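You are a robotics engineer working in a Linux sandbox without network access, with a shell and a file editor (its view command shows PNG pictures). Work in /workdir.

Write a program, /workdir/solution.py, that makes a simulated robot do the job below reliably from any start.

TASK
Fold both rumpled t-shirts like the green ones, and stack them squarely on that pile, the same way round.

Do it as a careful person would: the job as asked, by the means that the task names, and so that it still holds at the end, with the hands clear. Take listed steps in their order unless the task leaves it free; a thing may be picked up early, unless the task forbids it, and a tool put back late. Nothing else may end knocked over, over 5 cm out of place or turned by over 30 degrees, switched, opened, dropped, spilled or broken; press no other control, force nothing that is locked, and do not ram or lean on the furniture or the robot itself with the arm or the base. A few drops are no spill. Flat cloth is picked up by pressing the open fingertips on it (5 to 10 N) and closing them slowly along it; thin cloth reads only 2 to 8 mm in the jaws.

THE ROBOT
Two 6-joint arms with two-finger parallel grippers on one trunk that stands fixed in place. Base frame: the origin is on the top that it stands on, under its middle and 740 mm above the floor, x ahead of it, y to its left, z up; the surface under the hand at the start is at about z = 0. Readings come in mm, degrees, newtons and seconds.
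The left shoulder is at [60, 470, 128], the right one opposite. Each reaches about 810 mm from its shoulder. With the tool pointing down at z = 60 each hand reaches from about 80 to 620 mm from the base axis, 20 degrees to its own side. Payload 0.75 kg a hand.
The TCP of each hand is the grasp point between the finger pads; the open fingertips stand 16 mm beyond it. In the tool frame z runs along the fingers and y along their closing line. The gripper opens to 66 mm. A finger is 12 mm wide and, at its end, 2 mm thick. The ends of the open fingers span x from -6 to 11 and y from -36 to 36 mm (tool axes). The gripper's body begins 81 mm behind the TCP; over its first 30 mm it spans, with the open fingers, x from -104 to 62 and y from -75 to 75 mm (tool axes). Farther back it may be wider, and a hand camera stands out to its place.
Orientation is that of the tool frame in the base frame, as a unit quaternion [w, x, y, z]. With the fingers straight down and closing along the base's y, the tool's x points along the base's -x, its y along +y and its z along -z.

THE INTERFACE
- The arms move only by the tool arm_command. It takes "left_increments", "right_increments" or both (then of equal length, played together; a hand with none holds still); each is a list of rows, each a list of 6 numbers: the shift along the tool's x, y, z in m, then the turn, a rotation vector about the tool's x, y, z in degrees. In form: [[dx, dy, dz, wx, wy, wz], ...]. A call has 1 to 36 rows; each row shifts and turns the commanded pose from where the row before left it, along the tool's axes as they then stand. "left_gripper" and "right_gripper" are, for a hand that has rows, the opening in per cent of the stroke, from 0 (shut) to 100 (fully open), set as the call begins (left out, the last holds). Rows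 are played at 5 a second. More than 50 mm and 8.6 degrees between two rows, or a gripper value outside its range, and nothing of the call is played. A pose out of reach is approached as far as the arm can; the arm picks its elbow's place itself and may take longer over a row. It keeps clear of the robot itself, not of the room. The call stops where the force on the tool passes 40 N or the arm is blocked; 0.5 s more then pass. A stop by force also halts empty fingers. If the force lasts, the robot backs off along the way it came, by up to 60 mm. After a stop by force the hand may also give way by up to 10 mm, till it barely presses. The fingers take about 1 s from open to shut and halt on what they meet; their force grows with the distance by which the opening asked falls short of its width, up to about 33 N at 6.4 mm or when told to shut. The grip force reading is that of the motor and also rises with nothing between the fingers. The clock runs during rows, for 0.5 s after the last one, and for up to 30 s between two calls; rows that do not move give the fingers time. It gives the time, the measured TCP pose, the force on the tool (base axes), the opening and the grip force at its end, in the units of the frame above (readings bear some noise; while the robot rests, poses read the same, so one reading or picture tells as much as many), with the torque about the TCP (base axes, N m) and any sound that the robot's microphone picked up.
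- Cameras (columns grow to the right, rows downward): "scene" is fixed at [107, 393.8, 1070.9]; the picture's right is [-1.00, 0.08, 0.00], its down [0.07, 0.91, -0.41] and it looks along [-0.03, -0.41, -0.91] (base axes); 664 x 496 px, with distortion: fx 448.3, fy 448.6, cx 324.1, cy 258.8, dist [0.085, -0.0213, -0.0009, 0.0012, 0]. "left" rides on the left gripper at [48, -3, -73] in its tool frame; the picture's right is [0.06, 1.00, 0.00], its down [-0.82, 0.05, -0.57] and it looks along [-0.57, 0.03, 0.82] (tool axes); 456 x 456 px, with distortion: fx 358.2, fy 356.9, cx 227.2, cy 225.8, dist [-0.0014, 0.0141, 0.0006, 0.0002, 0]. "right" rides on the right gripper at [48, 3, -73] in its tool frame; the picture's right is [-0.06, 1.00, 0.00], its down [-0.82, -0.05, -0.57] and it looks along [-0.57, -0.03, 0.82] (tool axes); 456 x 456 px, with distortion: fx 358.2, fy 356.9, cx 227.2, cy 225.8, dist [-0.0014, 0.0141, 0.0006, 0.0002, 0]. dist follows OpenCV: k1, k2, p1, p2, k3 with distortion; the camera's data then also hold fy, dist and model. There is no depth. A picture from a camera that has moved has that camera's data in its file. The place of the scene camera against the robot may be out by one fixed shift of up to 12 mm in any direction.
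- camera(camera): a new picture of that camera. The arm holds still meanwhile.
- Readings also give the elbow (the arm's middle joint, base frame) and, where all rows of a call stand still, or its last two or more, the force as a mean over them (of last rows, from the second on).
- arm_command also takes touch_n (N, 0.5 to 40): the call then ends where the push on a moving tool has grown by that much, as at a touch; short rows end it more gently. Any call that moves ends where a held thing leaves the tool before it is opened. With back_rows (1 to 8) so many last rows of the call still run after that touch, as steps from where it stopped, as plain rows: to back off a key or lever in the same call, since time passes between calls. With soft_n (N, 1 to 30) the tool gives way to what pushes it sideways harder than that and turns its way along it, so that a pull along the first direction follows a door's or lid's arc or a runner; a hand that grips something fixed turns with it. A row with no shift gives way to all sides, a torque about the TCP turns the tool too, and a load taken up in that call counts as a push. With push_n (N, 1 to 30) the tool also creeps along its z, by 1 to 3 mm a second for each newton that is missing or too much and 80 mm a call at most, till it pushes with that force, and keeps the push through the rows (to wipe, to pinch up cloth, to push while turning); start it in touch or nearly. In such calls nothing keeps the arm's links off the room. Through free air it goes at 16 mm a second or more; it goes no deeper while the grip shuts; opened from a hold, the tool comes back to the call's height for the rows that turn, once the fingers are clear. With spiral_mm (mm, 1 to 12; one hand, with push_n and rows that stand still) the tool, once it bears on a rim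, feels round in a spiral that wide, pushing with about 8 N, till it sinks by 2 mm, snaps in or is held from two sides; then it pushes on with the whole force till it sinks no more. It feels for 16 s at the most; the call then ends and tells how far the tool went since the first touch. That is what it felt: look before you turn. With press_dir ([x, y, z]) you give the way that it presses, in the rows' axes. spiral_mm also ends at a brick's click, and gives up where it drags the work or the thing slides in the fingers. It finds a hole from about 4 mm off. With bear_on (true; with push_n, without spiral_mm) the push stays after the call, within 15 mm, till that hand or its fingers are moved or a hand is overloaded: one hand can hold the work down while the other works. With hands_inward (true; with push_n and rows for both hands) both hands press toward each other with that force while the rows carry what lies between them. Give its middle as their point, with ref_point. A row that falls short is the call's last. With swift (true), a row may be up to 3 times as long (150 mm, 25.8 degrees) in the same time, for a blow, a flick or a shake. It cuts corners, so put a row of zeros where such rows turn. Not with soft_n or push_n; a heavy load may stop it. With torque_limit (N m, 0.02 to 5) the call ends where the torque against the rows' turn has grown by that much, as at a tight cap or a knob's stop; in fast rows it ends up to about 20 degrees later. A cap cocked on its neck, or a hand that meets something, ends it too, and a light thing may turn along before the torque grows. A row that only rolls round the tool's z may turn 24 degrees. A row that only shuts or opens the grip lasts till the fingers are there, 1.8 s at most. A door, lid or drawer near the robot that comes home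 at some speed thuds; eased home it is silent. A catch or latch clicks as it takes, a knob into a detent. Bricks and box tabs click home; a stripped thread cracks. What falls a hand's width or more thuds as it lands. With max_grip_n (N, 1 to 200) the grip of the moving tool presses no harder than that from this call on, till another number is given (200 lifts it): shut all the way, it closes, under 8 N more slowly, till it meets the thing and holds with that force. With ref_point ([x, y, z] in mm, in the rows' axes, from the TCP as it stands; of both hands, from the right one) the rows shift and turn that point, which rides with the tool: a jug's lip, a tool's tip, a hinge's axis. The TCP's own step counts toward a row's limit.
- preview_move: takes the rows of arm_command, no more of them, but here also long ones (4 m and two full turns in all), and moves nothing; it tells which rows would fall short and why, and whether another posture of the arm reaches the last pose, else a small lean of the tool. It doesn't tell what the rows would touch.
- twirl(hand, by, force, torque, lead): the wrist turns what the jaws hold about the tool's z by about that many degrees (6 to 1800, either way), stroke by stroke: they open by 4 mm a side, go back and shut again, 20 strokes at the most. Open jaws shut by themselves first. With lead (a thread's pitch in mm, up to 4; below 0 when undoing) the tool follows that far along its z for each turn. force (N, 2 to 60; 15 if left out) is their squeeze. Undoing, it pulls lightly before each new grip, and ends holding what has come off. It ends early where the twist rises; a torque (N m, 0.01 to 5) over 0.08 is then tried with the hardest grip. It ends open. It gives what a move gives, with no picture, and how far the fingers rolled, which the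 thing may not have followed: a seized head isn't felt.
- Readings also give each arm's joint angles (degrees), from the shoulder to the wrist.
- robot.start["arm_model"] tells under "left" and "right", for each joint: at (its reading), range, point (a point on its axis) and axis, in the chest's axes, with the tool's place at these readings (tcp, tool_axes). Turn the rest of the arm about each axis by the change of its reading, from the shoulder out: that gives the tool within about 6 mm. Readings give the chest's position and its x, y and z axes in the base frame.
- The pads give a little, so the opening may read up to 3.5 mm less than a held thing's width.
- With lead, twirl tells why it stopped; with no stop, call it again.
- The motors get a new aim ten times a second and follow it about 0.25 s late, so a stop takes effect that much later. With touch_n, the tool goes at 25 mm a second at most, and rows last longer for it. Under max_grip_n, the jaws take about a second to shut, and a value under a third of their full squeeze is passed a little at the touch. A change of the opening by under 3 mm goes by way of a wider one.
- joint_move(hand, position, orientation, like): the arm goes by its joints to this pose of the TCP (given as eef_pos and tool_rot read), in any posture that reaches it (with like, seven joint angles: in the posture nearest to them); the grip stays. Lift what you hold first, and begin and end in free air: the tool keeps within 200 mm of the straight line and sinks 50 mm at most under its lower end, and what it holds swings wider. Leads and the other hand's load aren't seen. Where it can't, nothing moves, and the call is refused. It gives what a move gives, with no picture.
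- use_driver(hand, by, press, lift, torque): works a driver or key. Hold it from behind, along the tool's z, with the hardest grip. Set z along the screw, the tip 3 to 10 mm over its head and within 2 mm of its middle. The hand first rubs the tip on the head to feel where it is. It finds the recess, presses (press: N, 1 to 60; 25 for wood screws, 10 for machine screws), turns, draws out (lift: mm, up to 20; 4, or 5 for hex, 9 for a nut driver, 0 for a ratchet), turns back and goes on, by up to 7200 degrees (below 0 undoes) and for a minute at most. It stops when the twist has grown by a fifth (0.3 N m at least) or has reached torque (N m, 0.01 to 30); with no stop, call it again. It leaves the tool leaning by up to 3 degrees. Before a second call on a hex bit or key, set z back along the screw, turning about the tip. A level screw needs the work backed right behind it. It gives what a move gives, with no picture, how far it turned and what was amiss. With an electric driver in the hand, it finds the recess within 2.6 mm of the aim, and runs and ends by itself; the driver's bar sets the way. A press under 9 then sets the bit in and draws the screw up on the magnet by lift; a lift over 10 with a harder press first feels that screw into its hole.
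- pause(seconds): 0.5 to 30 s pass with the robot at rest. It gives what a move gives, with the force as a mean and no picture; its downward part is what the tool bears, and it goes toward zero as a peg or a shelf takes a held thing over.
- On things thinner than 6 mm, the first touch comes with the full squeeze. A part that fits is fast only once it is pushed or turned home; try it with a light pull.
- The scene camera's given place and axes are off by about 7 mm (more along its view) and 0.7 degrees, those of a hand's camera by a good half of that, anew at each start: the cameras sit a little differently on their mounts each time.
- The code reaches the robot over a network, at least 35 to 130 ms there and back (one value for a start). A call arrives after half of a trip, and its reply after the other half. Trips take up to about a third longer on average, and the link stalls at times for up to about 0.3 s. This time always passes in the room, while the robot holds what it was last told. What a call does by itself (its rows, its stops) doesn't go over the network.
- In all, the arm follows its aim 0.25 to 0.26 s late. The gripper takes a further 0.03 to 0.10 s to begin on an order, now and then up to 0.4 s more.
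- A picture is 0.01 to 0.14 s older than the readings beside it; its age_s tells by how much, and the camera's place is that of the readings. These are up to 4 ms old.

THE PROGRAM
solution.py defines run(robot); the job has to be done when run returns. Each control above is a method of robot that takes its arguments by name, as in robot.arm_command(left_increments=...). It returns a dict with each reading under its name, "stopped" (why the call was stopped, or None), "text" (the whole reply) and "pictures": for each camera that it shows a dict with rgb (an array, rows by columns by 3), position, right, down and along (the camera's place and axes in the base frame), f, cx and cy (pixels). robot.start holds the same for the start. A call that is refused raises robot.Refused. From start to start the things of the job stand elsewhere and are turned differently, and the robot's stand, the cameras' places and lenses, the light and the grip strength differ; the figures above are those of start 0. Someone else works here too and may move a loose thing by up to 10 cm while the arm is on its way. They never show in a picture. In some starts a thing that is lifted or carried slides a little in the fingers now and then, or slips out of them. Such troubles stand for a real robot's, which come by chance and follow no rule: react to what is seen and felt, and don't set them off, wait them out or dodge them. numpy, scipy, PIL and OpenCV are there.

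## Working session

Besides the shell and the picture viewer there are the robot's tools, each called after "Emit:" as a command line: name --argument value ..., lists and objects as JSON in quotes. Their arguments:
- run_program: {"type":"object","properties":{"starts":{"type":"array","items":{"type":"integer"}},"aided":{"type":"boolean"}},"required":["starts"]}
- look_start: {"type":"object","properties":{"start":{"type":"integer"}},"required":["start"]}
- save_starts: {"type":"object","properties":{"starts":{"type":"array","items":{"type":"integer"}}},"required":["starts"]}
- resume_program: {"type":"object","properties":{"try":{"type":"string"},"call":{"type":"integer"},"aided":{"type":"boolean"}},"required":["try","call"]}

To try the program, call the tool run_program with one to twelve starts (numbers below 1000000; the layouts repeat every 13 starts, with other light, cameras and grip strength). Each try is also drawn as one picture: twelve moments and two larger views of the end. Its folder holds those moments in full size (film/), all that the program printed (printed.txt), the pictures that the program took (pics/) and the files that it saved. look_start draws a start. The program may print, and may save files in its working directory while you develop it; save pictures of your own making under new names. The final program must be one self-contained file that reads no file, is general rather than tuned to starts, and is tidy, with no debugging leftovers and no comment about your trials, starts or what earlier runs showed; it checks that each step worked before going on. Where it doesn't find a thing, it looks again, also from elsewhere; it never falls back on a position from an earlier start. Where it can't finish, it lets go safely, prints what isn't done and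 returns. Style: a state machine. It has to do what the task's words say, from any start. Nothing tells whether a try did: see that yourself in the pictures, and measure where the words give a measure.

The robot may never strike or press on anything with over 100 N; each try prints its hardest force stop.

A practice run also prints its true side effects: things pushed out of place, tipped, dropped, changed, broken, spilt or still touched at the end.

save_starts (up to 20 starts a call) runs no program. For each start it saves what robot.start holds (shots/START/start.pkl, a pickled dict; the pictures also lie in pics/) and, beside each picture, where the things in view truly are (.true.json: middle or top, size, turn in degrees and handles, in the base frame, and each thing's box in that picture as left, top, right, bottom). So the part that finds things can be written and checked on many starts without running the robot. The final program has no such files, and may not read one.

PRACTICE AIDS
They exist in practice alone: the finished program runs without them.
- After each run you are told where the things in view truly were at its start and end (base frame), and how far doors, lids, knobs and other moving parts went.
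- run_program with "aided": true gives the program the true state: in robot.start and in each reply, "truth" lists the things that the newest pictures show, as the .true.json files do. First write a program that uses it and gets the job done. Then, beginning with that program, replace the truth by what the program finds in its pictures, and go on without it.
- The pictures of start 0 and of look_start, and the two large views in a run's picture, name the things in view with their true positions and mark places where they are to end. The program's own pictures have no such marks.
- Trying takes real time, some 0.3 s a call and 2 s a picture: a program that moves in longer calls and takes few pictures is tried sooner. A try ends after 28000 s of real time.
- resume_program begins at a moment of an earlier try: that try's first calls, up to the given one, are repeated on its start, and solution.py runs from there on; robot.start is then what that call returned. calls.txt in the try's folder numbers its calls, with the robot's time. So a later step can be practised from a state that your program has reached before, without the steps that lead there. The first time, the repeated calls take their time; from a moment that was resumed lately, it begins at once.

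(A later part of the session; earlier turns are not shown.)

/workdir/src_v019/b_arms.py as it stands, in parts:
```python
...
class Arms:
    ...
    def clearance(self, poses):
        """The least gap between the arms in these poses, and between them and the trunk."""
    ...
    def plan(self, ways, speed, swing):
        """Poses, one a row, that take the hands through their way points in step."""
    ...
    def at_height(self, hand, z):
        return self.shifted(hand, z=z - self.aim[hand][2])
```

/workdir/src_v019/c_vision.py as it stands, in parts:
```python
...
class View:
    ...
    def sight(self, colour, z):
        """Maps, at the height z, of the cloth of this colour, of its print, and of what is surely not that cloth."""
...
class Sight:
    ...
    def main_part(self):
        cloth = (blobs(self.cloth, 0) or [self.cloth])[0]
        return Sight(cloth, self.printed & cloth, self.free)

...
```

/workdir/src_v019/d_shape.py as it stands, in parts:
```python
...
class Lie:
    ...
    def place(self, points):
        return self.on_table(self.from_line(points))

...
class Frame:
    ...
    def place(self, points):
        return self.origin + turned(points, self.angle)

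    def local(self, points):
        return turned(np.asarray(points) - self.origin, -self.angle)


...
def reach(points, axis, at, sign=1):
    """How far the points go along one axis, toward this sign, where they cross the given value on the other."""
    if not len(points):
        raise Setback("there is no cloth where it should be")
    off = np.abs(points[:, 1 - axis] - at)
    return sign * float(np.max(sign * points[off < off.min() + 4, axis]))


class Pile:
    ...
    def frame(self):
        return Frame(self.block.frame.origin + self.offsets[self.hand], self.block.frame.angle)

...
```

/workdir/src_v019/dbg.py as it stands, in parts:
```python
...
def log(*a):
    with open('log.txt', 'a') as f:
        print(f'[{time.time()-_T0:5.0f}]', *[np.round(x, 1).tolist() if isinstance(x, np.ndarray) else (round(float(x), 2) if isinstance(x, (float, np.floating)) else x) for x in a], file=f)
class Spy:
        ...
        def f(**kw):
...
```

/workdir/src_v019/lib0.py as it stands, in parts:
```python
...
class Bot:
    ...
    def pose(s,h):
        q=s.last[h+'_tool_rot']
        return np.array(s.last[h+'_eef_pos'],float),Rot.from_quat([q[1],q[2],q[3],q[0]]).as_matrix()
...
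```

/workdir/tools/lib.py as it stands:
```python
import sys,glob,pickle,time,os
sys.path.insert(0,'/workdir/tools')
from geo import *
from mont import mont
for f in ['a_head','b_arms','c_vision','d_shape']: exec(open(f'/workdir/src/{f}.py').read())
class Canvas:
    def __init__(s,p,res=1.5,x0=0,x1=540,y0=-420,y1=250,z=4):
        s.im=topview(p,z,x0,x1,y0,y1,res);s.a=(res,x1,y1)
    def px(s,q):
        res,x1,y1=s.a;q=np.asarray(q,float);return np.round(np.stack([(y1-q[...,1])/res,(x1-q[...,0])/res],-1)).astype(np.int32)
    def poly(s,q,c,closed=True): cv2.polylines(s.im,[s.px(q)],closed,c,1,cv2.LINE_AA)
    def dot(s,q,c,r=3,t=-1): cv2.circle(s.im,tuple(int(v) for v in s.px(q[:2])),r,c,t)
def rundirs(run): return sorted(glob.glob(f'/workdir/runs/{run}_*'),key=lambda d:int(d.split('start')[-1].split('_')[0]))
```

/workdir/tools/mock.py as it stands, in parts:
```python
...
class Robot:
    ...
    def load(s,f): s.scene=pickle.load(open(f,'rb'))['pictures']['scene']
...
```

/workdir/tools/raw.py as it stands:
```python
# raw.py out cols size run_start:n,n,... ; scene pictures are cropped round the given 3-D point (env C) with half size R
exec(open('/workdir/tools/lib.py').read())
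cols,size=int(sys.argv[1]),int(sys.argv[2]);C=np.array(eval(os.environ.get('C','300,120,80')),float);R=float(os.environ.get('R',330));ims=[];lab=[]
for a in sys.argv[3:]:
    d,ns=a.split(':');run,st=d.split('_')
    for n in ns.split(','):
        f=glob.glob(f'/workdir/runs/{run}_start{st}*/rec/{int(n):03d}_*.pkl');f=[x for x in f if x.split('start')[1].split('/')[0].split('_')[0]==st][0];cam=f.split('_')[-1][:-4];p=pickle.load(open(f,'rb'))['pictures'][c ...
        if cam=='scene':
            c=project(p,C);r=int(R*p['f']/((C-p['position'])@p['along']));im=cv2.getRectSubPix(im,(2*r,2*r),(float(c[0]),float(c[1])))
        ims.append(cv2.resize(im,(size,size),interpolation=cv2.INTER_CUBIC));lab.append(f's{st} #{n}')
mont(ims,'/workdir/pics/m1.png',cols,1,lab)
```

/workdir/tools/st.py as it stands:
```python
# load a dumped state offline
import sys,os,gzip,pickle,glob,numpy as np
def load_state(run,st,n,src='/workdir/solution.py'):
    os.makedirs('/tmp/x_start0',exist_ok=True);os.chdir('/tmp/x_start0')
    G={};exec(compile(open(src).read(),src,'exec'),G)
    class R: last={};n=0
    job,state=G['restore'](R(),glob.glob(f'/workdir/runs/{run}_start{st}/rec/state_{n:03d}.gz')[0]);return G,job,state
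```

```bash
cd /workdir; cat > tools/aftsp.py <<'E'
import sys,glob,re
for run in sys.argv[1:]:
  for d in sorted(glob.glob(f'/workdir/runs/{run}_start*')):
    st=[]
    for l in open(d+'/log.txt'):
        m=re.search(r'#(\d+) ',l)
        if m: n=int(m[1])
        if 'STATE' in l: st.append([l.split()[-1],n if st else 0,[]])
        elif re.search(r'\] (open\?|pinch \{|spread hold|SETBACK|lie)',l): st[-1][2].append(re.sub(r'(\d\d)\.\d+',r'\1',l[8:].strip()).replace('.0,',',').replace('.0]',']'))
    for i,s in enumerate(st):
        if s[0]=='spread' and s[2] and i+3<len(st) and st[i+2][0]!='fold_side':
            print(d[-11:],s[1],s[2][0][:50])
            for t in st[i+1:i+4]:
                for x in t[2]:
                    if not x.startswith('lie'): print('      ',t[0],t[1],x[:150])
            print('       ->',st[i+4][0] if i+4<len(st) else '')
E
python3 tools/aftsp.py 014 016 019
```

```text
014_start28 141 pinch {'left': [427, 31, 22, -94, 5, -9], 'right':
       unfurl 160 pinch {'right': [370, -258, 22, 2, 0, 0]} 357
       unfurl 160 pinch {'left': [216, 6, 22, -69, 0, 0]} 117
       unfurl 160 pinch {'right': [240, -182, 22, 86, 0, 0]} 208
       assess 192 open? 0.61 [321, 114] -101 print 0.0 widths [0] extent [-51, -172] [402, 132]
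       -> open_out
016_start37 371 spread hold 150 86 -5.0 [234, -195]
       assess 388 open? 0.83 [239, -167] 84 print 0.0 collar -5.69 widths [283, 287, 289] lengths [310, 313] sleeves [76, 76]
       open_out 390 pinch {'left': [98, -162, 22, -112, 18, -9], 'right': [349, -199, 22, 127, 0, 0]} 50
       assess 404 open? 0.92 [70, -12] -3.34 print 0.0 collar 36 widths [286, 284, 286] lengths [389, 388] sleeves [46, 56]
       -> spread
016_start38 86 spread hold 134 95 -5.0 [222, -217]
       assess 103 open? 0.78 [267, -176] 89 print 0.0 collar -11 widths [286, 284, 282] lengths [313, 311] sleeves [61, 3]
       open_out 105 pinch {'left': [159, -122, 22, -142, 10, -18], 'right': [408, -138, 22, 124, 0, 0]} 78
       open_out 105 SETBACK Setback('the cloth slipped from the left hand')
       -> assess
016_start38 213 spread hold 134 99 -5.0 [222, -216]
       assess 230 open? 0.77 [261, -181] 91 print 0.0 collar -15 widths [278, 284, 284] lengths [320, 284] sleeves [40, 39]
       open_out 232 pinch {'left': [400, -97, 22, -35, 27, 12], 'right': [146, -145, 22, 46, 0, 0]} 51
       assess 246 open? 0.86 [84, -63] 7.85 print 4428 collar 26 widths [272, 280, 282] lengths [335, 372] sleeves [21, 62]
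       -> spread
016_start38 248 spread hold 130 97 -5.0 [222, -217]
       assess 265 open? 0.81 [245, -188] 85 print 0.0 collar -6.26 widths [278, 286, 281] lengths [316, 301] sleeves [66, 41]
       unfurl 267 pinch {'right': [122, -140, 22, 51, 0, 0]} 84
       unfurl 267 pinch {'left': [386, 81, 22, -113, 0, 0]} 283
       -> assess
016_start38 306 spread hold 118 96 -5.0 [222, -217]
       assess 323 open? 0.87 [258, -190] 87 print 0.0 collar 21 widths [256, 282, 286] lengths [373, 323] sleeves [67, 32]
       spread 325 spread hold 134 177 175 [222, -217]
       spread 325 pinch {'left': [166, 180, 22, -2, 3, -1], 'right': [417, 155, 22, 43, 47, -18]} 24
       assess 343 open? 0.92 [200, -205] 79 print 0.0 collar 30 widths [278, 286, 291] lengths [384, 380] sleeves [54, 49]
       -> fold_side
016_start39 77 spread hold 150 96 -5.0 [234, -196]
       assess 94 open? 0.78 [265, -170] 92 print 0.0 collar -15 widths [282, 290, 290] lengths [311, 311] sleeves [22, 40]
       open_out 96 pinch {'left': [148, -169, 22, -114, 25, -16], 'right': [404, -162, 22, -43, 0, 0]} 82
       assess 110 open? 0.9 [76, -21] -5.21 print 0.0 collar 40 widths [275, 281, 285] lengths [391, 382] sleeves [42, 47]
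       -> spread
016_start39 112 spread hold 150 84 175 [234, -195]
       recover 120 SETBACK Blocked('stopped in row 5 (right hand): the force on the tool passed its limit at 45 N (the readings are from after the stop); the commanded p
       -> unfurl
016_start39 385 spread hold 150 83 175 [234, -197]
       assess 402 open? 0.91 [220, -167] 81 print 0.0 collar 29 widths [285, 289, 293] lengths [344, 366] sleeves [82, 78]
       spread 404 spread hold 128 171 175 [222, -197]
       spread 404 pinch {'left': [144, 157, 22, -8, 3, -1], 'right': [406, 126, 22, 37, 36, -19]} 28
       assess 421 open? 0.87 [231, -178] 87 print 0.0 collar 30 widths [286, 286, 288] lengths [362, 362] sleeves [56, 32]
       -> fold_side
016_start41 244 spread hold 150 82 175 [234, -199]
       assess 261 open? 0.85 [209, -156] 76 print 0.0 collar 22 widths [277, 290, 293] lengths [328, 356] sleeves [86, 73]
       spread 263 spread hold 118 -13 -5.0 [222, -199]
       spread 263 pinch {'left': [399, 126, 22, -13, 2, -3], 'right': [170, 173, 22, 122, 28, 29]} 30
       assess 280 open? 0.85 [224, -168] 85 print 0.0 collar 20 widths [273, 284, 288] lengths [354, 359] sleeves [32, 65]
       -> spread
016_start41 263 spread hold 118 -13 -5.0 [222, -199]
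       assess 280 open? 0.85 [224, -168] 85 print 0.0 collar 20 widths [273, 284, 288] lengths [354, 359] sleeves [32, 65]
       spread 282 spread hold 118 -4.11 -5.0 [222, -199]
       spread 282 pinch {'left': [368, 144, 22, -4, 2, -2], 'right': [133, 150, 22, 131, 18, 24]} 40
       assess 299 open? 0.81 [218, -161] 84 print 0.0 collar 10 widths [267, 281, 283] lengths [339, 344] sleeves [13, 62]
       -> open_out
016_start41 282 spread hold 118 -4.11 -5.0 [222, -199]
       assess 299 open? 0.81 [218, -161] 84 print 0.0 collar 10 widths [267, 281, 283] lengths [339, 344] sleeves [13, 62]
       open_out 301 pinch {'left': [107, -138, 22, -132, 14, -14], 'right': [342, -166, 22, 132, 0, 0]} 55
       assess 315 open? 0.85 [99, -46] -2.46 print 0.0 collar 33 widths [270, 274, 272] lengths [381, 375] sleeves [33, 33]
       -> spread
016_start43 162 spread hold 130 93 -5.0 [222, -197]
       assess 179 open? 0.81 [241, -150] 88 print 0.0 collar -8.15 widths [288, 290, 290] lengths [307, 304] sleeves [80, 55]
       open_out 181 pinch {'left': [112, -130, 22, -137, 12, -16], 'right': [368, -128, 22, -40, 0, 0]} 72
       assess 195 open? 0.85 [99, -62] -2.09 print 0.0 collar 28 widths [272, 282, 286] lengths [371, 357] sleeves [43, 37]
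       -> spread
016_start44 249 spread hold 118 89 175 [222, -195]
       assess 266 open? 0.88 [217, -158] 80 print 0.0 collar 29 widths [278, 287, 286] lengths [348, 366] sleeves [73, 52]
       spread 268 spread hold 134 170 175 [222, -195]
       spread 268 pinch {'left': [140, 177, 22, -9, 3, -1], 'right': [394, 144, 22, 36, 44, -24]} 20
       assess 285 open? 0.87 [246, -175] 89 print 0.0 collar 22 widths [288, 286, 286] lengths [365, 358] sleeves [47, 11]
       -> spread
016_start44 268 spread hold 134 170 175 [222, -195]
       assess 285 open? 0.87 [246, -175] 89 print 0.0 collar 22 widths [288, 286, 286] lengths [365, 358] sleeves [47, 11]
       spread 287 spread hold 134 179 175 [222, -195]
       spread 287 pinch {'left': [122, 153, 22, -1, 7, 19], 'right': [379, 152, 22, 29, 40, -30]} 22
       assess 304 open? 0.86 [255, -167] 90 print 0.0 collar 35 widths [288, 290, 290] lengths [363, 359] sleeves [45, 12]
       -> fold_side
016_start45 200 spread hold 118 92 -5.0 [222, -195]
       assess 217 open? 0.78 [272, -138] 91 print 0.0 collar 0.11 widths [280, 286, 284] lengths [308, 306] sleeves [51, 33]
       open_out 219 pinch {'left': [144, -139, 22, -127, 14, -14], 'right': [405, -126, 22, -32, 0, 0]} 92
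       assess 233 open? 0.84 [85, -26] -5.92 print 0.0 collar 38 widths [266, 279, 285] lengths [361, 357] sleeves [40, 46]
       -> spread
016_start45 405 spread hold 150 93 -5.0 [234, -195]
       assess 422 open? 0.8 [254, -160] 87 print 0.0 collar -6.73 widths [276, 288, 290] lengths [297, 307] sleeves [76, 80]
       open_out 424 pinch {'left': [122, -163, 22, -129, 21, -21], 'right': [388, -172, 22, 130, 0, 0]} 77
       assess 438 open? 0.88 [117, -53] -2.29 print 0.0 collar 41 widths [272, 280, 286] lengths [373, 379] sleeves [64, 47]
       -> finish
016_start46 94 spread hold 134 85 -5.0 [222, -201]
       assess 111 open? 0.82 [265, -174] 91 print 0.0 collar -10 widths [284, 294, 298] lengths [307, 314] sleeves [57, 62]
       open_out 113 pinch {'left': [127, -161, 22, -130, 21, -22], 'right': [392, -147, 22, -28, 0, 0]} 80
       assess 127 open? 0.89 [103, -57] -4.51 print 0.0 collar 36 widths [276, 285, 289] lengths [385, 371] sleeves [57, 53]
       -> spread
016_start47 336 spread hold 118 85 175 [222, -196]
       assess 353 open? 0.85 [232, -171] 84 print 0.0 collar 41 widths [273, 281, 288] lengths [355, 380] sleeves [49, 36]
       spread 355 spread hold 118 -5.7 -5.0 [222, -196]
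       spread 355 pinch {'left': [384, 136, 22, -6, 2, -2], 'right': [153, 150, 22, 129, 18, 24]} 37
       assess 372 open? 0.8 [240, -169] 85 print 0.0 collar 29 widths [271, 259, 257] lengths [360, 361] sleeves [34, 16]
       -> spread
016_start47 355 spread hold 118 -5.7 -5.0 [222, -196]
       assess 372 open? 0.8 [240, -169] 85 print 0.0 collar 29 widths [271, 259, 257] lengths [360, 361] sleeves [34, 16]
       spread 374 spread hold 118 175 175 [222, -196]
       spread 374 pinch {'left': [143, 167, 22, -4, 6, 8], 'right': [385, 137, 22, 41, 36, -17]} 37
       spread 374 SETBACK Missed('a hand caught no cloth')
       -> assess
016_start47 374 spread hold 118 175 175 [222, -196]
       assess 387 open? 0.82 [238, -167] 85 print 0.0 collar 27 widths [271, 264, 261] lengths [361, 361] sleeves [41, 13]
       spread 389 spread hold 118 175 175 [222, -197]
       spread 389 pinch {'left': [143, 167, 22, -4, 6, 8], 'right': [390, 151, 22, 41, 45, -21]} 38
       -> assess
016_start47 389 spread hold 118 175 175 [222, -197]
       assess 406 open? 0.8 [214, -181] 86 print 0.0 collar 7.3 widths [263, 264, 266] lengths [369, 346] sleeves [48, -9.1]
       open_out 408 pinch {'left': [95, -167, 22, -110, 18, -8], 'right': [336, -188, 22, 132, 0, 0]} 45
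       assess 422 open? 0.85 [112, -53] -1.54 print 0.0 collar 36 widths [262, 266, 270] lengths [382, 382] sleeves [36, 12]
       -> spread
019_start49 375 spread hold 130 87 175 [227, -186]
       assess 392 open? 0.76 [237, -140] 86 print 0.0 collar 41 widths [284, 288, 392] lengths [333, 324] sleeves [72, 79]
       open_out 394 pinch {'left': [48, 108, 22, -31, 0, 0], 'right': [447, 75, 22, 38, 29, -8]} 16
       assess 408 open? 0.72 [427, -66] 175 print 0.0 collar -5.83 widths [293, 297, 298] lengths [278, 283] sleeves [80, 92]
       -> open_out
019_start53 96 spread hold 100 91 -5.0 [218, -209]
       assess 113 open? 0.86 [282, -177] 93 print 0.0 collar 10 widths [286, 288, 284] lengths [372, 345] sleeves [48, 12]
       open_out 115 pinch {'left': [158, -153, 22, -108, 18, -9], 'right': [410, -148, 22, -40, 0, 0]} 85
       assess 130 open? 0.92 [90, -57] -0.89 print 0.0 collar 36 widths [266, 284, 288] lengths [389, 382] sleeves [48, 50]
       -> spread
019_start55 288 spread hold 100 88 -5.0 [217, -201]
       assess 305 open? 0.84 [249, -163] 91 print 0.0 collar 36 widths [268, 282, 290] lengths [370, 356] sleeves [19, 8.9]
       open_out 307 pinch {'left': [136, -140, 22, -126, 15, -14], 'right': [372, -139, 22, -33, 0, 0]} 65
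       assess 321 open? 0.74 [72, 30] -14 print 0.0 collar 31 widths [253, 280, 328] lengths [324, 325] sleeves [50, 22]
       -> open_out
```

```bash
cd /workdir; for a in 48:302 54:62 58:246 48:139 59:379 57:81 53:373; do s=${a%:*}; n=${a#*:}; echo "== $a"; awk -v n="#$n " 'index($0,n){on=1} on{print} on&&/SETBACK/{exit}' runs/019_start$s/log.txt | grep -v -E "text:|pic |STATE|look" | cut -c9-210; done
```

```text
== 48:302
open? 0.86 [68.6, -33.4] 1.19 print 3868.0 collar 33.53 widths [290.1, 284.2, 292.1] lengths [360.5, 363.7] sleeves [39.5, 27.1]
lie 0.89 hems [[100.0, -180.0], [80.0, 108.0]] [None, [360.0, 154.0]]
pinch {'left': [95.0, 84.0, 22.0, -55.0, 0.0, 0.0], 'right': [109.0, -165.0, 22.0, 85.0, 0.0, 0.0]} 23.98
   #303 t=539.1 l n=11 p=[105.1, 83.1, 39.4] F=[0.0, -0.9, 0.3] o=34.0 ff=0.1 swift=True left_gripper=52 right_gripper=52 
   #303 t=539.1 r n=11 p=[115.5, -163.2, 45.7] F=[-0.6, 0.0, 1.9] o=34.0 ff=0.0 swift=True left_gripper=52 right_gripper=52 
match left [104.4, 84.8] guess [5.8, -11.0] got [3.8, -11.0] 1.0
match right [115.5, -165.4] guess [8.1, -0.4] got [6.1, -0.4] 0.99
   #307 t=541.0 l n=2 p=[97.1, 81.3, 27.6] F=[-0.7, -1.1, 2.5] o=34.0 ff=0.1  
   #307 t=541.0 r n=2 p=[108.3, -163.9, 26.2] F=[1.0, 0.1, 1.6] o=34.0 ff=0.0  
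   #308 t=542.7 l n=5 p=[95.2, 80.5, 23.9] F=[1.5, 1.7, 12.9] o=33.5 ff=0.0 push_n=6 
   #308 t=542.7 r n=5 p=[107.7, -159.9, 19.6] F=[0.1, -2.6, 13.4] o=34.0 ff=0.0 push_n=6 
contact left miss [-1.1, 1.9] z 7.88 F 12.9
contact right miss [-0.1, -2.8] z 3.57 F 13.4
   #309 t=549.0 l n=4 p=[90.5, 79.8, 23.3] F=[-0.9, -3.1, 8.1] o=0.8 ff=1.6 left_gripper=0 right_gripper=0 
   #309 t=549.0 r n=4 p=[107.5, -158.9, 19.5] F=[-0.7, -0.7, 14.8] o=4.3 ff=24.9 left_gripper=0 right_gripper=0 
pinched left miss [17.5, 12.5] 7.28 0.8
pinched right miss [-16.9, -2.5] 3.46 4.3
   #310 t=550.2 l n=1 p=[96.4, 80.9, 23.4] F=[1.4, 0.1, 11.8] o=21.1 ff=0.0 left_gripper=33 right_gripper=33 
   #310 t=550.2 r n=1 p=[109.9, -159.3, 19.6] F=[0.4, -0.6, 13.7] o=21.6 ff=0.0 left_gripper=33 right_gripper=33 
   #311 t=551.3 l n=2 p=[89.5, 87.1, 84.1] F=[0.2, 0.7, -2.6] o=21.6 ff=0.0  
   #311 t=551.3 r n=2 p=[107.0, -166.5, 81.1] F=[0.0, 0.3, -1.9] o=22.1 ff=0.0  
SETBACK Missed('a hand caught no cloth')
== 54:62
open? 0.61 [359.3, -193.2] 101.21 print 3464.0 collar 104.59 widths [292.2, 263.2, 235.7] lengths [390.8, 300.3] sleeves [46.8, -15.4]
lie 0.88 hems [[180.0, -262.0], None] [[472.0, -176.0], None]
pinch {'left': [439.0, -164.0, 22.0, -47.0, 49.0, 11.0], 'right': [166.0, -252.0, 22.0, 58.0, 0.0, 0.0]} 78.53
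   #63 t=106.3 l n=13 p=[432.5, -153.7, 33.2] F=[-3.5, 8.2, 0.8] o=34.6 ff=0.2 swift=True left_gripper=52 right_gripper=52 
   #63 t=106.3 r n=13 p=[173.3, -249.9, 44.9] F=[-0.2, 1.0, 1.1] o=34.2 ff=0.0 swift=True left_gripper=52 right_gripper=52 
match left [440.0, -161.5] guess [-21.8, -0.1] got [2.2, -18.1] 0.93
match right [172.5, -251.5] guess [-24.4, -1.8] got [-20.4, -7.8] 0.97
   #67 t=108.4 l n=3 p=[455.7, -172.9, 21.8] F=[-2.8, 6.1, 2.8] o=34.6 ff=0.0  
   #67 t=108.4 r n=3 p=[169.4, -255.1, 28.1] F=[-0.7, 0.9, 1.2] o=34.2 ff=0.1  
   #68 t=110.0 l n=5 p=[460.6, -181.0, 18.6] F=[-3.1, 9.6, 3.9] o=34.6 ff=0.0 push_n=6 
   #68 t=110.0 r n=5 p=[169.5, -254.8, 19.2] F=[0.0, -0.3, 1.3] o=34.2 ff=0.0 push_n=6 
   #69 t=111.3 r n=3 p=[169.5, -254.6, 18.3] F=[-1.3, -3.6, 15.8] o=34.2 ff=0.2 push_n=6 
contact left miss [-6.0, 8.4] z 9.02 F 2.8
contact right miss [-0.4, 0.2] z 2.3 F 15.8
   #70 t=112.8 l n=4 p=[463.9, -182.0, 22.1] F=[0.4, -1.4, 6.9] o=0.0 ff=23.2 left_gripper=0 right_gripper=0 
   #70 t=112.8 r n=4 p=[164.7, -251.7, 18.0] F=[-4.6, 2.2, 5.9] o=2.5 ff=32.8 left_gripper=0 right_gripper=0 
pinched left miss [-22.0, -1.8] 13.37 0.0
pinched right miss [-10.0, 6.2] 2.0 2.5
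   #71 t=114.0 l n=1 p=[463.9, -181.8, 22.2] F=[1.5, -0.5, 5.3] o=22.0 ff=0.1 left_gripper=33 right_gripper=33 
   #71 t=114.0 r n=1 p=[172.8, -256.6, 18.1] F=[3.1, -1.9, 12.3] o=21.6 ff=0.0 left_gripper=33 right_gripper=33 
   #72 t=115.1 l n=2 p=[461.5, -180.6, 69.3] F=[3.0, -6.0, -3.0] o=22.0 ff=0.0  
   #72 t=115.1 r n=2 p=[168.1, -257.7, 84.7] F=[1.2, -0.3, -2.1] o=22.3 ff=0.0  
SETBACK Missed('a hand caught no cloth')
== 58:246
open? 0.42 [171.5, -168.2] 95.51 print 0.0 collar -4.64 widths [113.0, 151.2, 195.4] lengths [265.5, 69.4] sleeves [-28.1, 65.6]
lie 0.8 hems [[354.0, 122.0], None] [[58.0, 100.0], [54.0, -158.0]]
pinch {'left': [80.0, 85.0, 22.0, -39.0, -7.0, -7.0], 'right': [89.0, -152.0, 22.0, 23.0, 0.0, 0.0]} 19.5
   #247 t=349.6 l n=11 p=[89.1, 84.8, 42.8] F=[-0.5, -0.3, 1.2] o=33.4 ff=0.0 swift=True left_gripper=52 right_gripper=52 
   #247 t=349.6 r n=11 p=[97.6, -148.6, 44.7] F=[0.0, 1.1, 1.2] o=34.1 ff=0.2 swift=True left_gripper=52 right_gripper=52 
match left [86.0, 87.9] guess [10.9, -5.4] got [14.9, -3.4] 0.99
match right [96.0, -149.5] guess [20.9, -0.7] got [24.9, 3.3] 0.99
   #251 t=351.0 l n=2 p=[89.1, 83.7, 27.6] F=[0.1, 0.0, 1.5] o=33.6 ff=0.0  
   #251 t=351.0 r n=2 p=[95.7, -148.1, 28.4] F=[0.1, 1.7, 2.6] o=34.1 ff=0.1  
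   #252 t=352.6 l n=5 p=[89.0, 83.9, 17.7] F=[0.7, 1.5, 16.4] o=33.9 ff=1.5 push_n=6 
   #252 t=352.6 r n=5 p=[96.0, -146.4, 19.4] F=[-1.0, 0.2, 11.6] o=34.2 ff=1.1 push_n=6 
contact left miss [-0.1, -0.3] z 2.28 F 16.4
contact right miss [-0.6, -1.4] z 3.39 F 11.6
   #253 t=353.9 l n=4 p=[91.0, 83.7, 17.5] F=[0.9, 0.7, 10.9] o=4.0 ff=29.0 left_gripper=0 right_gripper=0 
   #253 t=353.9 r n=4 p=[96.5, -145.7, 18.7] F=[0.2, -1.1, 10.4] o=0.0 ff=20.3 left_gripper=0 right_gripper=0 
pinched left miss [8.7, 13.0] 2.07 4.0
pinched right miss [-7.8, 13.5] 2.69 0.0
   #254 t=355.2 l n=1 p=[86.1, 81.6, 17.8] F=[-0.6, -3.3, 13.5] o=21.8 ff=0.1 left_gripper=33 right_gripper=33 
   #254 t=355.2 r n=1 p=[95.2, -144.2, 18.9] F=[-1.3, 2.3, 12.9] o=21.4 ff=0.0 left_gripper=33 right_gripper=33 
   #255 t=356.1 l n=2 p=[85.3, 89.4, 73.9] F=[0.1, -0.8, -2.0] o=22.1 ff=0.1  
   #255 t=356.1 r n=2 p=[94.4, -150.7, 79.2] F=[0.3, 0.6, -1.8] o=22.1 ff=0.0  
SETBACK Missed('a hand caught no cloth')
== 48:139
open? 0.63 [321.9, -196.7] 100.78 print 4020.0 collar 41.45 widths [278.0, 259.6, 235.8] lengths [402.8, 309.6] sleeves [36.2, -11.2]
lie 0.85 hems [[154.0, -270.0], None] [[442.0, -174.0], None]
pinch {'left': [439.0, -170.0, 22.0, -59.0, 50.0, 0.0], 'right': [174.0, -261.0, 22.0, 43.0, 0.0, 0.0]} 80.09
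   #140 t=240.8 l n=13 p=[440.9, -156.2, 30.2] F=[-2.7, 5.8, 1.3] o=34.3 ff=0.0 swift=True left_gripper=52 right_gripper=52 
   #140 t=240.8 r n=13 p=[181.2, -257.8, 47.4] F=[-0.7, -0.2, 2.3] o=34.3 ff=0.1 swift=True left_gripper=52 right_gripper=52 
match left [446.6, -165.4] guess [10.0, -6.2] got [30.0, -32.2] 0.97
match right [179.9, -259.3] guess [10.5, -4.1] got [8.5, 1.9] 0.99
   #144 t=242.9 l n=3 p=[452.7, -179.9, 23.1] F=[5.5, -8.5, 0.3] o=34.3 ff=0.1  STOP stopped in row 3 (left hand): the force on the tool passed its limit at 40 N (the readings are from after the 
   #144 t=242.9 r n=3 p=[176.5, -259.6, 36.7] F=[-1.1, 0.5, -1.8] o=34.3 ff=0.0  STOP stopped in row 3 (left hand): the force on the tool passed its limit at 40 N (the readings are from after the 
SETBACK Blocked('stopped in row 3 (left hand): the force on the tool passed its limit at 40 N (the readings are from after the stop); the commanded pose is now the measured one')
== 59:379
open? 0.91 [197.0, 175.4] -71.34 print 0.0 collar 42.08 widths [263.1, 273.9, 285.2] lengths [386.1, 360.8] sleeves [83.1, 50.2]
lie 0.9 hems [[102.0, 146.0], [324.0, 216.0]] [[110.0, -170.0], [502.0, -20.0]]
pinch {'left': [310.0, 177.0, 22.0, -117.0, -4.0, 9.0], 'right': [117.0, 130.0, 22.0, 130.0, 14.0, 14.0]} 19.93
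   #380 t=653.6 l n=15 p=[351.4, 226.4, 122.2] F=[0.8, -1.1, -1.0] o=34.5 ff=0.1 swift=True left_gripper=52 right_gripper=52 STOP stopped in row 14 (right hand): the force on the tool passed its limit a
   #380 t=653.6 r n=15 p=[184.0, 100.8, 103.4] F=[-1.6, -0.2, -3.7] o=33.6 ff=0.1 swift=True left_gripper=52 right_gripper=52 STOP stopped in row 14 (right hand): the force on the tool passed its limit 
SETBACK Blocked('stopped in row 14 (right hand): the force on the tool passed its limit at 44 N (the readings are from after the stop) (hand on the other arm); the commanded pose is now the measured one
== 57:81
open? 0.93 [93.6, -63.1] -0.32 print 4428.0 collar 35.59 widths [280.0, 290.0, 292.0] lengths [384.4, 391.6] sleeves [38.9, 55.3]
lie 0.91 hems [[98.0, -196.0], None] [[412.0, -264.0], None]
pinch {'left': [110.0, -175.0, 22.0, -124.0, 24.0, -19.0], 'right': [392.0, -236.0, 22.0, 119.0, 0.0, 0.0]} 87.71
   #82 t=121.3 l n=15 p=[119.8, -171.8, 38.5] F=[0.0, -1.5, 0.6] o=33.7 ff=0.1 swift=True left_gripper=52 right_gripper=52 
   #82 t=121.3 r n=15 p=[393.1, -237.1, 45.2] F=[0.3, 0.7, 0.7] o=34.1 ff=0.2 swift=True left_gripper=52 right_gripper=52 
match left [116.8, -176.9] guess [0.4, 10.4] got [4.4, 24.4] 0.98
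match right [394.2, -238.9] guess [-12.6, 13.7] got [-12.6, 17.7] 0.99
   #86 t=122.9 l n=2 p=[115.9, -152.8, 9.6] F=[0.6, -8.0, -1.9] o=33.7 ff=0.0  
   #86 t=122.9 r n=2 p=[392.5, -232.3, 28.6] F=[0.2, 0.5, 2.0] o=34.1 ff=0.0  
   #87 t=124.5 l n=5 p=[115.4, -161.8, 10.2] F=[-0.2, 6.5, 1.4] o=33.7 ff=0.1 push_n=6 
   #87 t=124.5 r n=5 p=[392.3, -229.9, 18.3] F=[-0.6, -0.4, 12.5] o=34.2 ff=0.7 push_n=6 
   #88 t=125.7 l n=3 p=[115.2, -167.0, 8.4] F=[-0.2, 6.8, 4.1] o=33.5 ff=0.1 push_n=6 
contact left miss [2.7, 11.1] z -6.48 F 4.1
contact right miss [-1.7, -0.7] z 2.2 F 13.5
   #89 t=127.1 l n=4 p=[116.3, -169.1, 7.1] F=[-0.2, 5.0, 3.1] o=0.9 ff=0.9 left_gripper=0 right_gripper=0 
   #89 t=127.1 r n=4 p=[391.9, -229.4, 18.2] F=[-1.1, -1.1, 15.7] o=7.5 ff=6.3 left_gripper=0 right_gripper=0 
pinched left miss [-9.7, 26.1] -7.74 0.9
pinched right miss [-16.3, -9.6] 2.2 7.5
   #90 t=131.0 l n=16 p=[292.9, 48.3, 403.5] F=[1.4, -3.2, 2.1] o=0.7 ff=0.1  
   #90 t=131.0 r n=16 p=[290.2, -207.2, 406.4] F=[-1.0, -2.8, -5.2] o=4.2 ff=26.7  
SETBACK Setback('the cloth slipped from the left hand')
== 53:373
   #373 t=530.6 l n=2 p=[359.7, -66.8, 69.0] F=[1.3, -2.9, -0.8] o=66.0 ff=0.1  
   #373 t=530.6 r n=2 p=[94.5, -160.1, 80.5] F=[0.6, 0.8, -1.8] o=65.7 ff=0.0  
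   #374 t=534.5 l n=16 p=[383.5, 470.5, 213.8] F=[3.0, 0.6, 0.0] o=66.0 ff=0.0 swift=True 
   #374 t=534.5 r n=16 p=[379.8, -470.9, 219.3] F=[0.0, -0.3, -2.1] o=65.7 ff=0.1 swift=True 
   resync left [-1.6, -0.7, 2.2, 0.1, -0.2, 0.0]
   resync right [2.2, 0.8, -3.3, 0.1, -0.1, 0.2]
strip [228.5, -134.1] 16.95 [382.3, 169.5] 12.1 0.99 [[80.8, 84.3, 84.9, 85.1, 86.0], [-83.6, -86.0, -84.5, -83.8, -87.9]]
pinch {'left': [375.0, 5.0, 22.0, -73.0, 18.0, -9.0], 'right': [414.0, -137.0, 22.0, -73.0, 2.0, 10.0]} 18.04
   #376 t=537.8 l n=11 p=[378.0, 8.5, 46.2] F=[0.8, -1.1, 1.8] o=42.0 ff=0.0 swift=True left_gripper=64 right_gripper=64 
   #376 t=537.8 r n=11 p=[423.8, -140.4, 52.6] F=[0.7, 0.0, 1.0] o=41.7 ff=0.2 swift=True left_gripper=64 right_gripper=64 
match left [378.4, 5.0] guess [-2.3, 24.3] got [-4.3, 28.3] 0.98
match right [422.1, -136.1] guess [-3.8, 10.0] got [-1.8, 12.0] 1.0
   #380 t=539.4 l n=2 p=[372.8, 14.2, 27.9] F=[0.3, -0.8, 0.5] o=42.0 ff=0.0  
   #380 t=539.4 r n=2 p=[419.2, -140.5, 30.3] F=[0.1, -0.1, 1.2] o=41.7 ff=0.0  
   #381 t=541.2 l n=6 p=[375.6, 10.4, 15.1] F=[-3.7, 3.9, 6.6] o=42.0 ff=0.4 push_n=5 
   #381 t=541.2 r n=6 p=[418.5, -137.8, 13.9] F=[0.2, -1.0, 6.4] o=41.7 ff=0.1 push_n=5 
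contact left miss [-2.5, 2.6] z -1.68 F 6.6
contact right miss [-0.6, -1.4] z -2.6 F 6.4
   #382 t=543.2 l n=7 p=[366.8, 3.1, 15.4] F=[5.0, -2.8, 8.7] o=3.6 ff=33.4 left_gripper=0 right_gripper=0 
   #382 t=543.2 r n=7 p=[402.3, -141.0, 14.3] F=[5.4, 2.9, 10.1] o=0.0 ff=24.7 left_gripper=0 right_gripper=0 
pinched left miss [-13.8, 4.0] -0.23 3.6
pinched right miss [-4.5, -4.5] -1.03 0.0
   #383 t=544.4 l n=1 p=[364.7, 3.4, 14.9] F=[2.3, -0.3, 6.2] o=21.6 ff=0.1 left_gripper=33 right_gripper=33 
   #383 t=544.4 r n=1 p=[398.4, -138.9, 15.1] F=[0.0, -0.2, 11.6] o=21.3 ff=0.0 left_gripper=33 right_gripper=33 
   #384 t=545.5 l n=2 p=[388.2, 13.4, 20.0] F=[-3.9, 4.6, 0.1] o=21.6 ff=0.0  
   #384 t=545.5 r n=2 p=[426.9, -135.4, 20.1] F=[-2.8, -1.9, 1.6] o=21.9 ff=0.2  
   traced {'left': [-2, -4, -5, 0, 1, -1], 'right': [-5, 1, -6, 0, 0, 1]}
   #385 t=546.3 l n=1 p=[402.8, 15.7, 16.2] F=[-3.3, 2.1, 0.6] o=21.9 ff=0.1  
   #385 t=546.3 r n=1 p=[443.0, -130.1, 13.7] F=[-3.2, -2.8, 1.3] o=21.9 ff=0.4  
   traced {'left': [4, -1, -1, 0, 0, 0], 'right': [-1, 1, 1, 0, 0, 0]}
   #386 t=547.4 l n=2 p=[409.5, 17.2, 73.1] F=[-0.4, 0.8, -1.5] o=21.6 ff=0.0  
   #386 t=547.4 r n=2 p=[449.6, -126.7, 73.6] F=[0.2, -0.4, -2.3] o=21.9 ff=0.1  
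SETBACK Missed('a hand caught no cloth')
```

```bash
cd /workdir; C=280,-50,0 R=330 python3 tools/raw.py 5 330 019_48:302,304,305,306,312 019_54:62,64,65,66,73 019_58:246,248,249,250,256 019_48:139,141,142,143,145 2>&1 | tail -1
```

```text
(no output)
```

```bash
cd /workdir; python3 - <<'E'
exec(open('/workdir/tools/st.py').read())
G,job,state=load_state('019',59,377) if glob.glob('/workdir/runs/019_start59/rec/state_377.gz') and 0 else load_state('019',59,379)
A=job.arms;pose=G['pose']
print(A.aim)
P={'left': np.array([310.0, 177.0, 22.0, -117.0, -4.0, 9.0]), 'right': np.array([117.0, 130.0, 22.0, 130.0, 14.0, 14.0])}
ways={h:np.array([A.at_height(h,max(125,A.aim[h][2]))]+[pose(p,z,*p[3:]) for z in (125,77,47,32)]) for h,p in P.items()}
rows=A.plan(ways,400,True)
for l,r in zip(rows['left'],rows['right']): print(l.round(),r.round(),round(A.clearance({'left':l,'right':r})))
E
grep -A3 "#380 " runs/019_start59/log.txt | cut -c1-400; grep -n "^380\b" runs/019_start59/calls.txt | cut -c1-600; grep '^\[380' runs/019_start59/lags.txt;  C=200,100,100 R=500 python3 tools/raw.py 2 600 019_59:379,381
```

```text
{'left': array([380. , 469.9, 200. ,  -0. ,   0. ,   0. ]), 'right': array([ 380. , -470.1,  200. ,    0. ,    0. ,    0. ])}
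[380. 470. 200.   0.   0.   0.] [ 380. -470.  200.    0.    0.    0.] 410
[385. 444. 193. -11.  -0.   1.] [ 403. -423.  193.   12.    1.    1.] 410
[388. 417. 186. -22.  -1.   2.] [ 418. -370.  186.   24.    3.    3.] 407
[388. 390. 179. -32.  -1.   2.] [ 425. -312.  179.   36.    4.    4.] 396
[387. 362. 172. -43.  -1.   3.] [ 423. -251.  172.   48.    5.    5.] 378
[383. 334. 165. -54.  -2.   4.] [ 410. -187.  165.   60.    6.    6.] 327
[376. 306. 159. -65.  -2.   5.] [ 386. -123.  159.   72.    8.    8.] 223
[367. 278. 152. -75.  -3.   6.] [351. -61. 152.  84.   9.   9.] 128
[356. 251. 145. -86.  -3.   7.] [305.  -2. 145.  96.  10.  10.] 53
[342. 225. 138. -97.  -3.   7.] [249.  51. 138. 108.  12.  12.] 24
[ 327.  200.  131. -107.   -4.    8.] [186.  95. 131. 119.  13.  13.] -20
[ 310.  177.  125. -117.   -4.    9.] [117. 130. 125. 130.  16.  14.] 24
[ 310.  177.   77. -117.   -4.    9.] [117. 130.  77. 130.  14.  14.] 21
[ 310.  177.   47. -117.   -4.    9.] [117. 130.  47. 130.  14.  14.] 21
[ 310.  177.   32. -117.   -4.    9.] [117. 130.  32. 130.  14.  14.] 21
[ 4286]    #380 t=653.6 l n=15 p=[351.4, 226.4, 122.2] F=[0.8, -1.1, -1.0] o=34.5 ff=0.1 swift=True left_gripper=52 right_gripper=52 STOP stopped in row 14 (right hand): the force on the tool passed its limit at 44 N (the readings are from after th
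[ 4286]    #380 t=653.6 r n=15 p=[184.0, 100.8, 103.4] F=[-1.6, -0.2, -3.7] o=33.6 ff=0.1 swift=True left_gripper=52 right_gripper=52 STOP stopped in row 14 (right hand): the force on the tool passed its limit at 44 N (the readings are from after th
[ 4286]       text: stops so far: 1, the hardest at 44 N
[ 4286] SETBACK Blocked('stopped in row 14 (right hand): the force on the tool passed its limit at 44 N (the readings are from after the stop) (hand on the other arm); the commanded pose is now the measured one')
[ 4286] STATE recover
380:380 653.6 s arm_command
```

View /workdir/pics/m1.png

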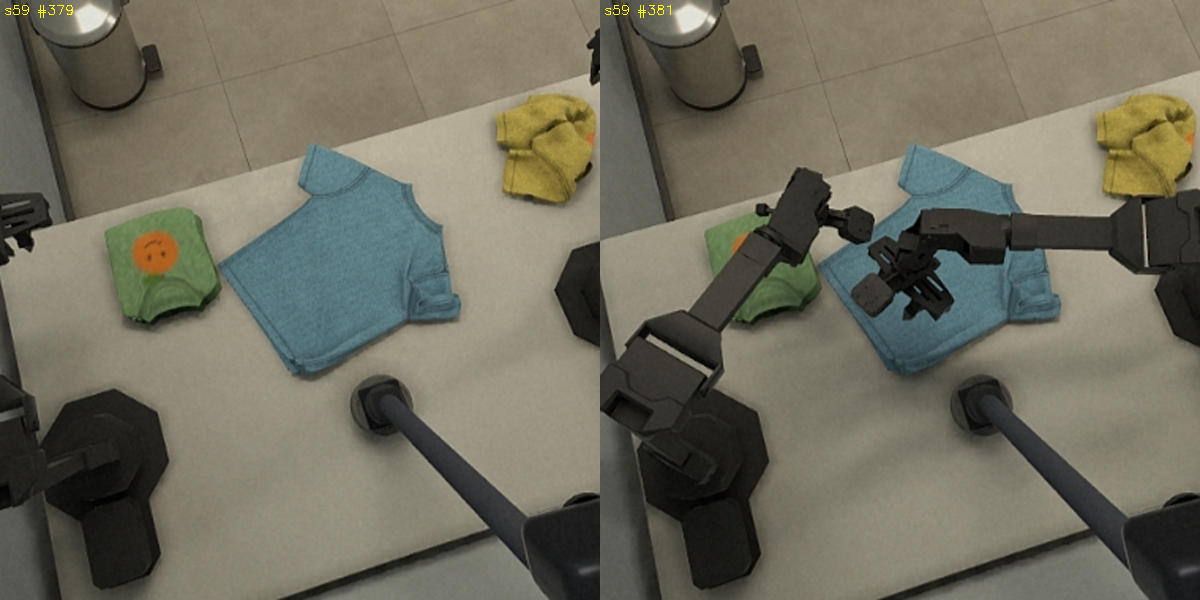

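```bash
cd /workdir; cat > tools/rec.py <<'E'
exec(open('/workdir/tools/st.py').read())
import re,cv2
for run in sys.argv[1:]:
 for d in sorted(glob.glob(f'/workdir/runs/{run}_start*')):
    st=int(d.split('start')[-1]);S=[];n=0
    for l in open(d+'/log.txt'):
        m=re.search(r'#(\d+) ',l)
        if m: n=int(m[1])
        if 'STATE' in l: S.append((l.split()[-1],n,[]))
        if 'pic scene' in l: S[-1][2].append(n)
    for i,s in enumerate(S):
        if s[0]=='stack' and S[i-1][0] in('aim_at_pile','fold_in_half'):
            h=[x for x in S[:i] if x[0]=='fold_in_half'][-1]
            G,job,_=load_state(run,st,h[1]);reach=G['reach']
            see=lambda n,z:G['View'](pickle.load(open(f'{d}/rec/{n:03d}_scene.pkl','rb'))['pictures']['scene']).sight(job.shirt.colour,z)
            a=see(h[2][0],8.).main_part();f=G['Block'](a.cloth,15).frame;XY=G['MAP_XY']
            l0=f.local(XY[a.cloth]);hem0=np.median([reach(l0,0,v,-1) for v in(-50,0,50)])
            t=see(h[2][-1],8.);loc=f.local(XY[t.cloth&G['morph'](a.cloth,cv2.MORPH_DILATE,40)]);hem=np.median([reach(loc,0,v,-1) for v in(-50,0,50)])
            sides=[reach(loc,1,hem+45,k) for k in(1,-1)];s0=[reach(l0,1,hem0+45,k) for k in(1,-1)]
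            p=see(s[2][0],12.).main_part();B=G['Block'](p.cloth,195);lp=B.frame.local(XY[p.cloth]);al=B.size[0]/2-52
            low=B.frame.local(f.place([(hem+45,v) for v in sides]));out=[reach(lp,1,al,k) for k in(-1,1)]
            print(run,st,s[1],'width before',round(np.ptp(s0)),'towed',round(np.ptp(sides)),'recess L,R',(np.abs(out)-np.abs(low[:,1])).round(),'hem beyond grip',(low[:,0].mean()+45-al).round(),'turn',round(G['wrap'](B.frame.angle-f.angle-180),1))
E
python3 tools/rec.py 016 019
```

```text
016 36 193 width before 170 towed 171 recess L,R [ 2. 11.] hem beyond grip 40.0 turn -1.0
016 36 376 width before 160 towed 158 recess L,R [6. 3.] hem beyond grip 36.0 turn 6.4
016 37 232 width before 178 towed 177 recess L,R [ 3. -2.] hem beyond grip 36.0 turn -1.9
016 38 410 width before 169 towed 166 recess L,R [3. 2.] hem beyond grip 37.0 turn 5.4
016 39 277 width before 181 towed 181 recess L,R [4. 4.] hem beyond grip 42.0 turn -4.6
016 40 199 width before 160 towed 161 recess L,R [1. 1.] hem beyond grip 38.0 turn 4.9
016 40 409 width before 162 towed 161 recess L,R [3. 9.] hem beyond grip 39.0 turn 2.8
016 41 160 width before 165 towed 164 recess L,R [5. 1.] hem beyond grip 36.0 turn -5.7
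016 41 401 width before 160 towed 160 recess L,R [6. 2.] hem beyond grip 49.0 turn -1.7
016 42 167 width before 177 towed 177 recess L,R [ 2. -1.] hem beyond grip 42.0 turn 1.3
016 42 303 width before 173 towed 172 recess L,R [ 9. -2.] hem beyond grip 42.0 turn -1.3
016 43 281 width before 185 towed 185 recess L,R [ 8. -2.] hem beyond grip 46.0 turn -0.4
016 44 196 width before 179 towed 180 recess L,R [ 3. -5.] hem beyond grip 38.0 turn -4.8
016 44 387 width before 184 towed 182 recess L,R [ 9. -2.] hem beyond grip 50.0 turn 1.2
016 45 319 width before 180 towed 180 recess L,R [2. 1.] hem beyond grip 48.0 turn -0.9
016 46 412 width before 176 towed 174 recess L,R [3. 6.] hem beyond grip 38.0 turn -3.3
016 47 248 width before 154 towed 153 recess L,R [11.  5.] hem beyond grip 46.0 turn 2.8
019 49 227 width before 180 towed 176 recess L,R [ 3. 21.] hem beyond grip 29.0 turn -5.6
019 49 516 width before 161 towed 162 recess L,R [0. 6.] hem beyond grip 41.0 turn -1.7
019 51 224 width before 168 towed 168 recess L,R [ 4. -0.] hem beyond grip 30.0 turn 6.8
019 51 419 width before 173 towed 171 recess L,R [ 4. -0.] hem beyond grip 18.0 turn 6.5
019 52 210 width before 178 towed 179 recess L,R [ 0. -0.] hem beyond grip 27.0 turn -0.5
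019 52 413 width before 179 towed 180 recess L,R [3. 5.] hem beyond grip 26.0 turn 1.4
019 53 222 width before 163 towed 161 recess L,R [11.  8.] hem beyond grip 39.0 turn 7.6
019 53 415 width before 165 towed 165 recess L,R [1. 5.] hem beyond grip 37.0 turn 4.5
019 55 184 width before 175 towed 175 recess L,R [ 2. -1.] hem beyond grip 34.0 turn -0.8
019 55 512 width before 167 towed 184 recess L,R [4. 9.] hem beyond grip 40.0 turn 3.7
019 57 225 width before 163 towed 166 recess L,R [3. 9.] hem beyond grip 43.0 turn -6.4
019 58 159 width before 189 towed 189 recess L,R [2. 0.] hem beyond grip 33.0 turn -0.9
019 58 512 width before 168 towed 170 recess L,R [ 3. 15.] hem beyond grip 40.0 turn 2.6
019 59 509 width before 155 towed 157 recess L,R [13. 10.] hem beyond grip 45.0 turn 0.8
```

```bash
cd /workdir; C=230,-30,0 R=280 python3 tools/raw.py 6 320 019_58:443,460,478,489,499,514 019_59:439,456,474,485,495,511 019_49:158,175,193,204,214,229 2>&1 | tail -1; for s in 58 59 49; do grep -E "pic scene|STATE" runs/019_start$s/log.txt | cut -c9- | tr -d '\n' | sed 's/pic scene//g; s/   / /g' | grep -o "STATE fold_side.\{0,330\}" | tail -2; done
```

```text
IndexError: list index out of range
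STATE fold_side #89  #91 STATE fold_side #107  #109 STATE swing_strip #125  #127 STATE fold_in_half #136  #138  #145 STATE aim_at_pileSTATE stack #161  #163  #175  #182 STATE check_stackSTATE next_shirtSTATE make_roomSTATE assess #195 STATE unfurl #197  #205  #207  #216  #218 STATE assess #229 STATE open_out #231 STATE assess #246 STATE open_o
STATE fold_side #442  #444 STATE fold_side #460  #462 STATE swing_strip #478  #480 STATE fold_in_half #489  #491  #498 STATE aim_at_pileSTATE stack #514  #516  #528  #535 STATE check_stackSTATE next_shirtSTATE finish #548 
STATE fold_side #438  #440 STATE fold_side #456  #458 STATE swing_strip #474  #476 STATE fold_in_half #485  #487  #495 STATE aim_at_pileSTATE stack #511  #513  #526  #533 STATE check_stackSTATE next_shirtSTATE make_roomSTATE assess #546 STATE unfurl #548  #555  #557  #566  #568 STATE finish #579 
STATE fold_side #157  #159 STATE fold_side #175  #177 STATE swing_strip #193  #195 STATE fold_in_half #204  #206  #213 STATE aim_at_pileSTATE stack #229  #231  #243  #250 STATE check_stackSTATE assess #263  #265  #267  #269 STATE unfurl #271  #273  #275  #277  #285  #287  #296  #298 STATE assess #309 STATE unfurl #311  #319  #321  #330  #332 S
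STATE fold_side #446  #448 STATE fold_side #464  #466 STATE swing_strip #482  #484 STATE fold_in_half #493  #495  #502 STATE aim_at_pileSTATE stack #518  #520  #532  #539 STATE check_stackSTATE next_shirtSTATE make_roomSTATE assess #554 STATE unfurl #556  #564  #566  #575  #577 STATE finish #588 
```

```bash
cd /workdir; C=230,-30,0 R=270 python3 tools/raw.py 5 390 019_58:442,460,478,489,514 019_59:438,456,474,485,511 019_49:157,175,193,204,229 2>&1 | tail -1
```

```text
(no output)
```

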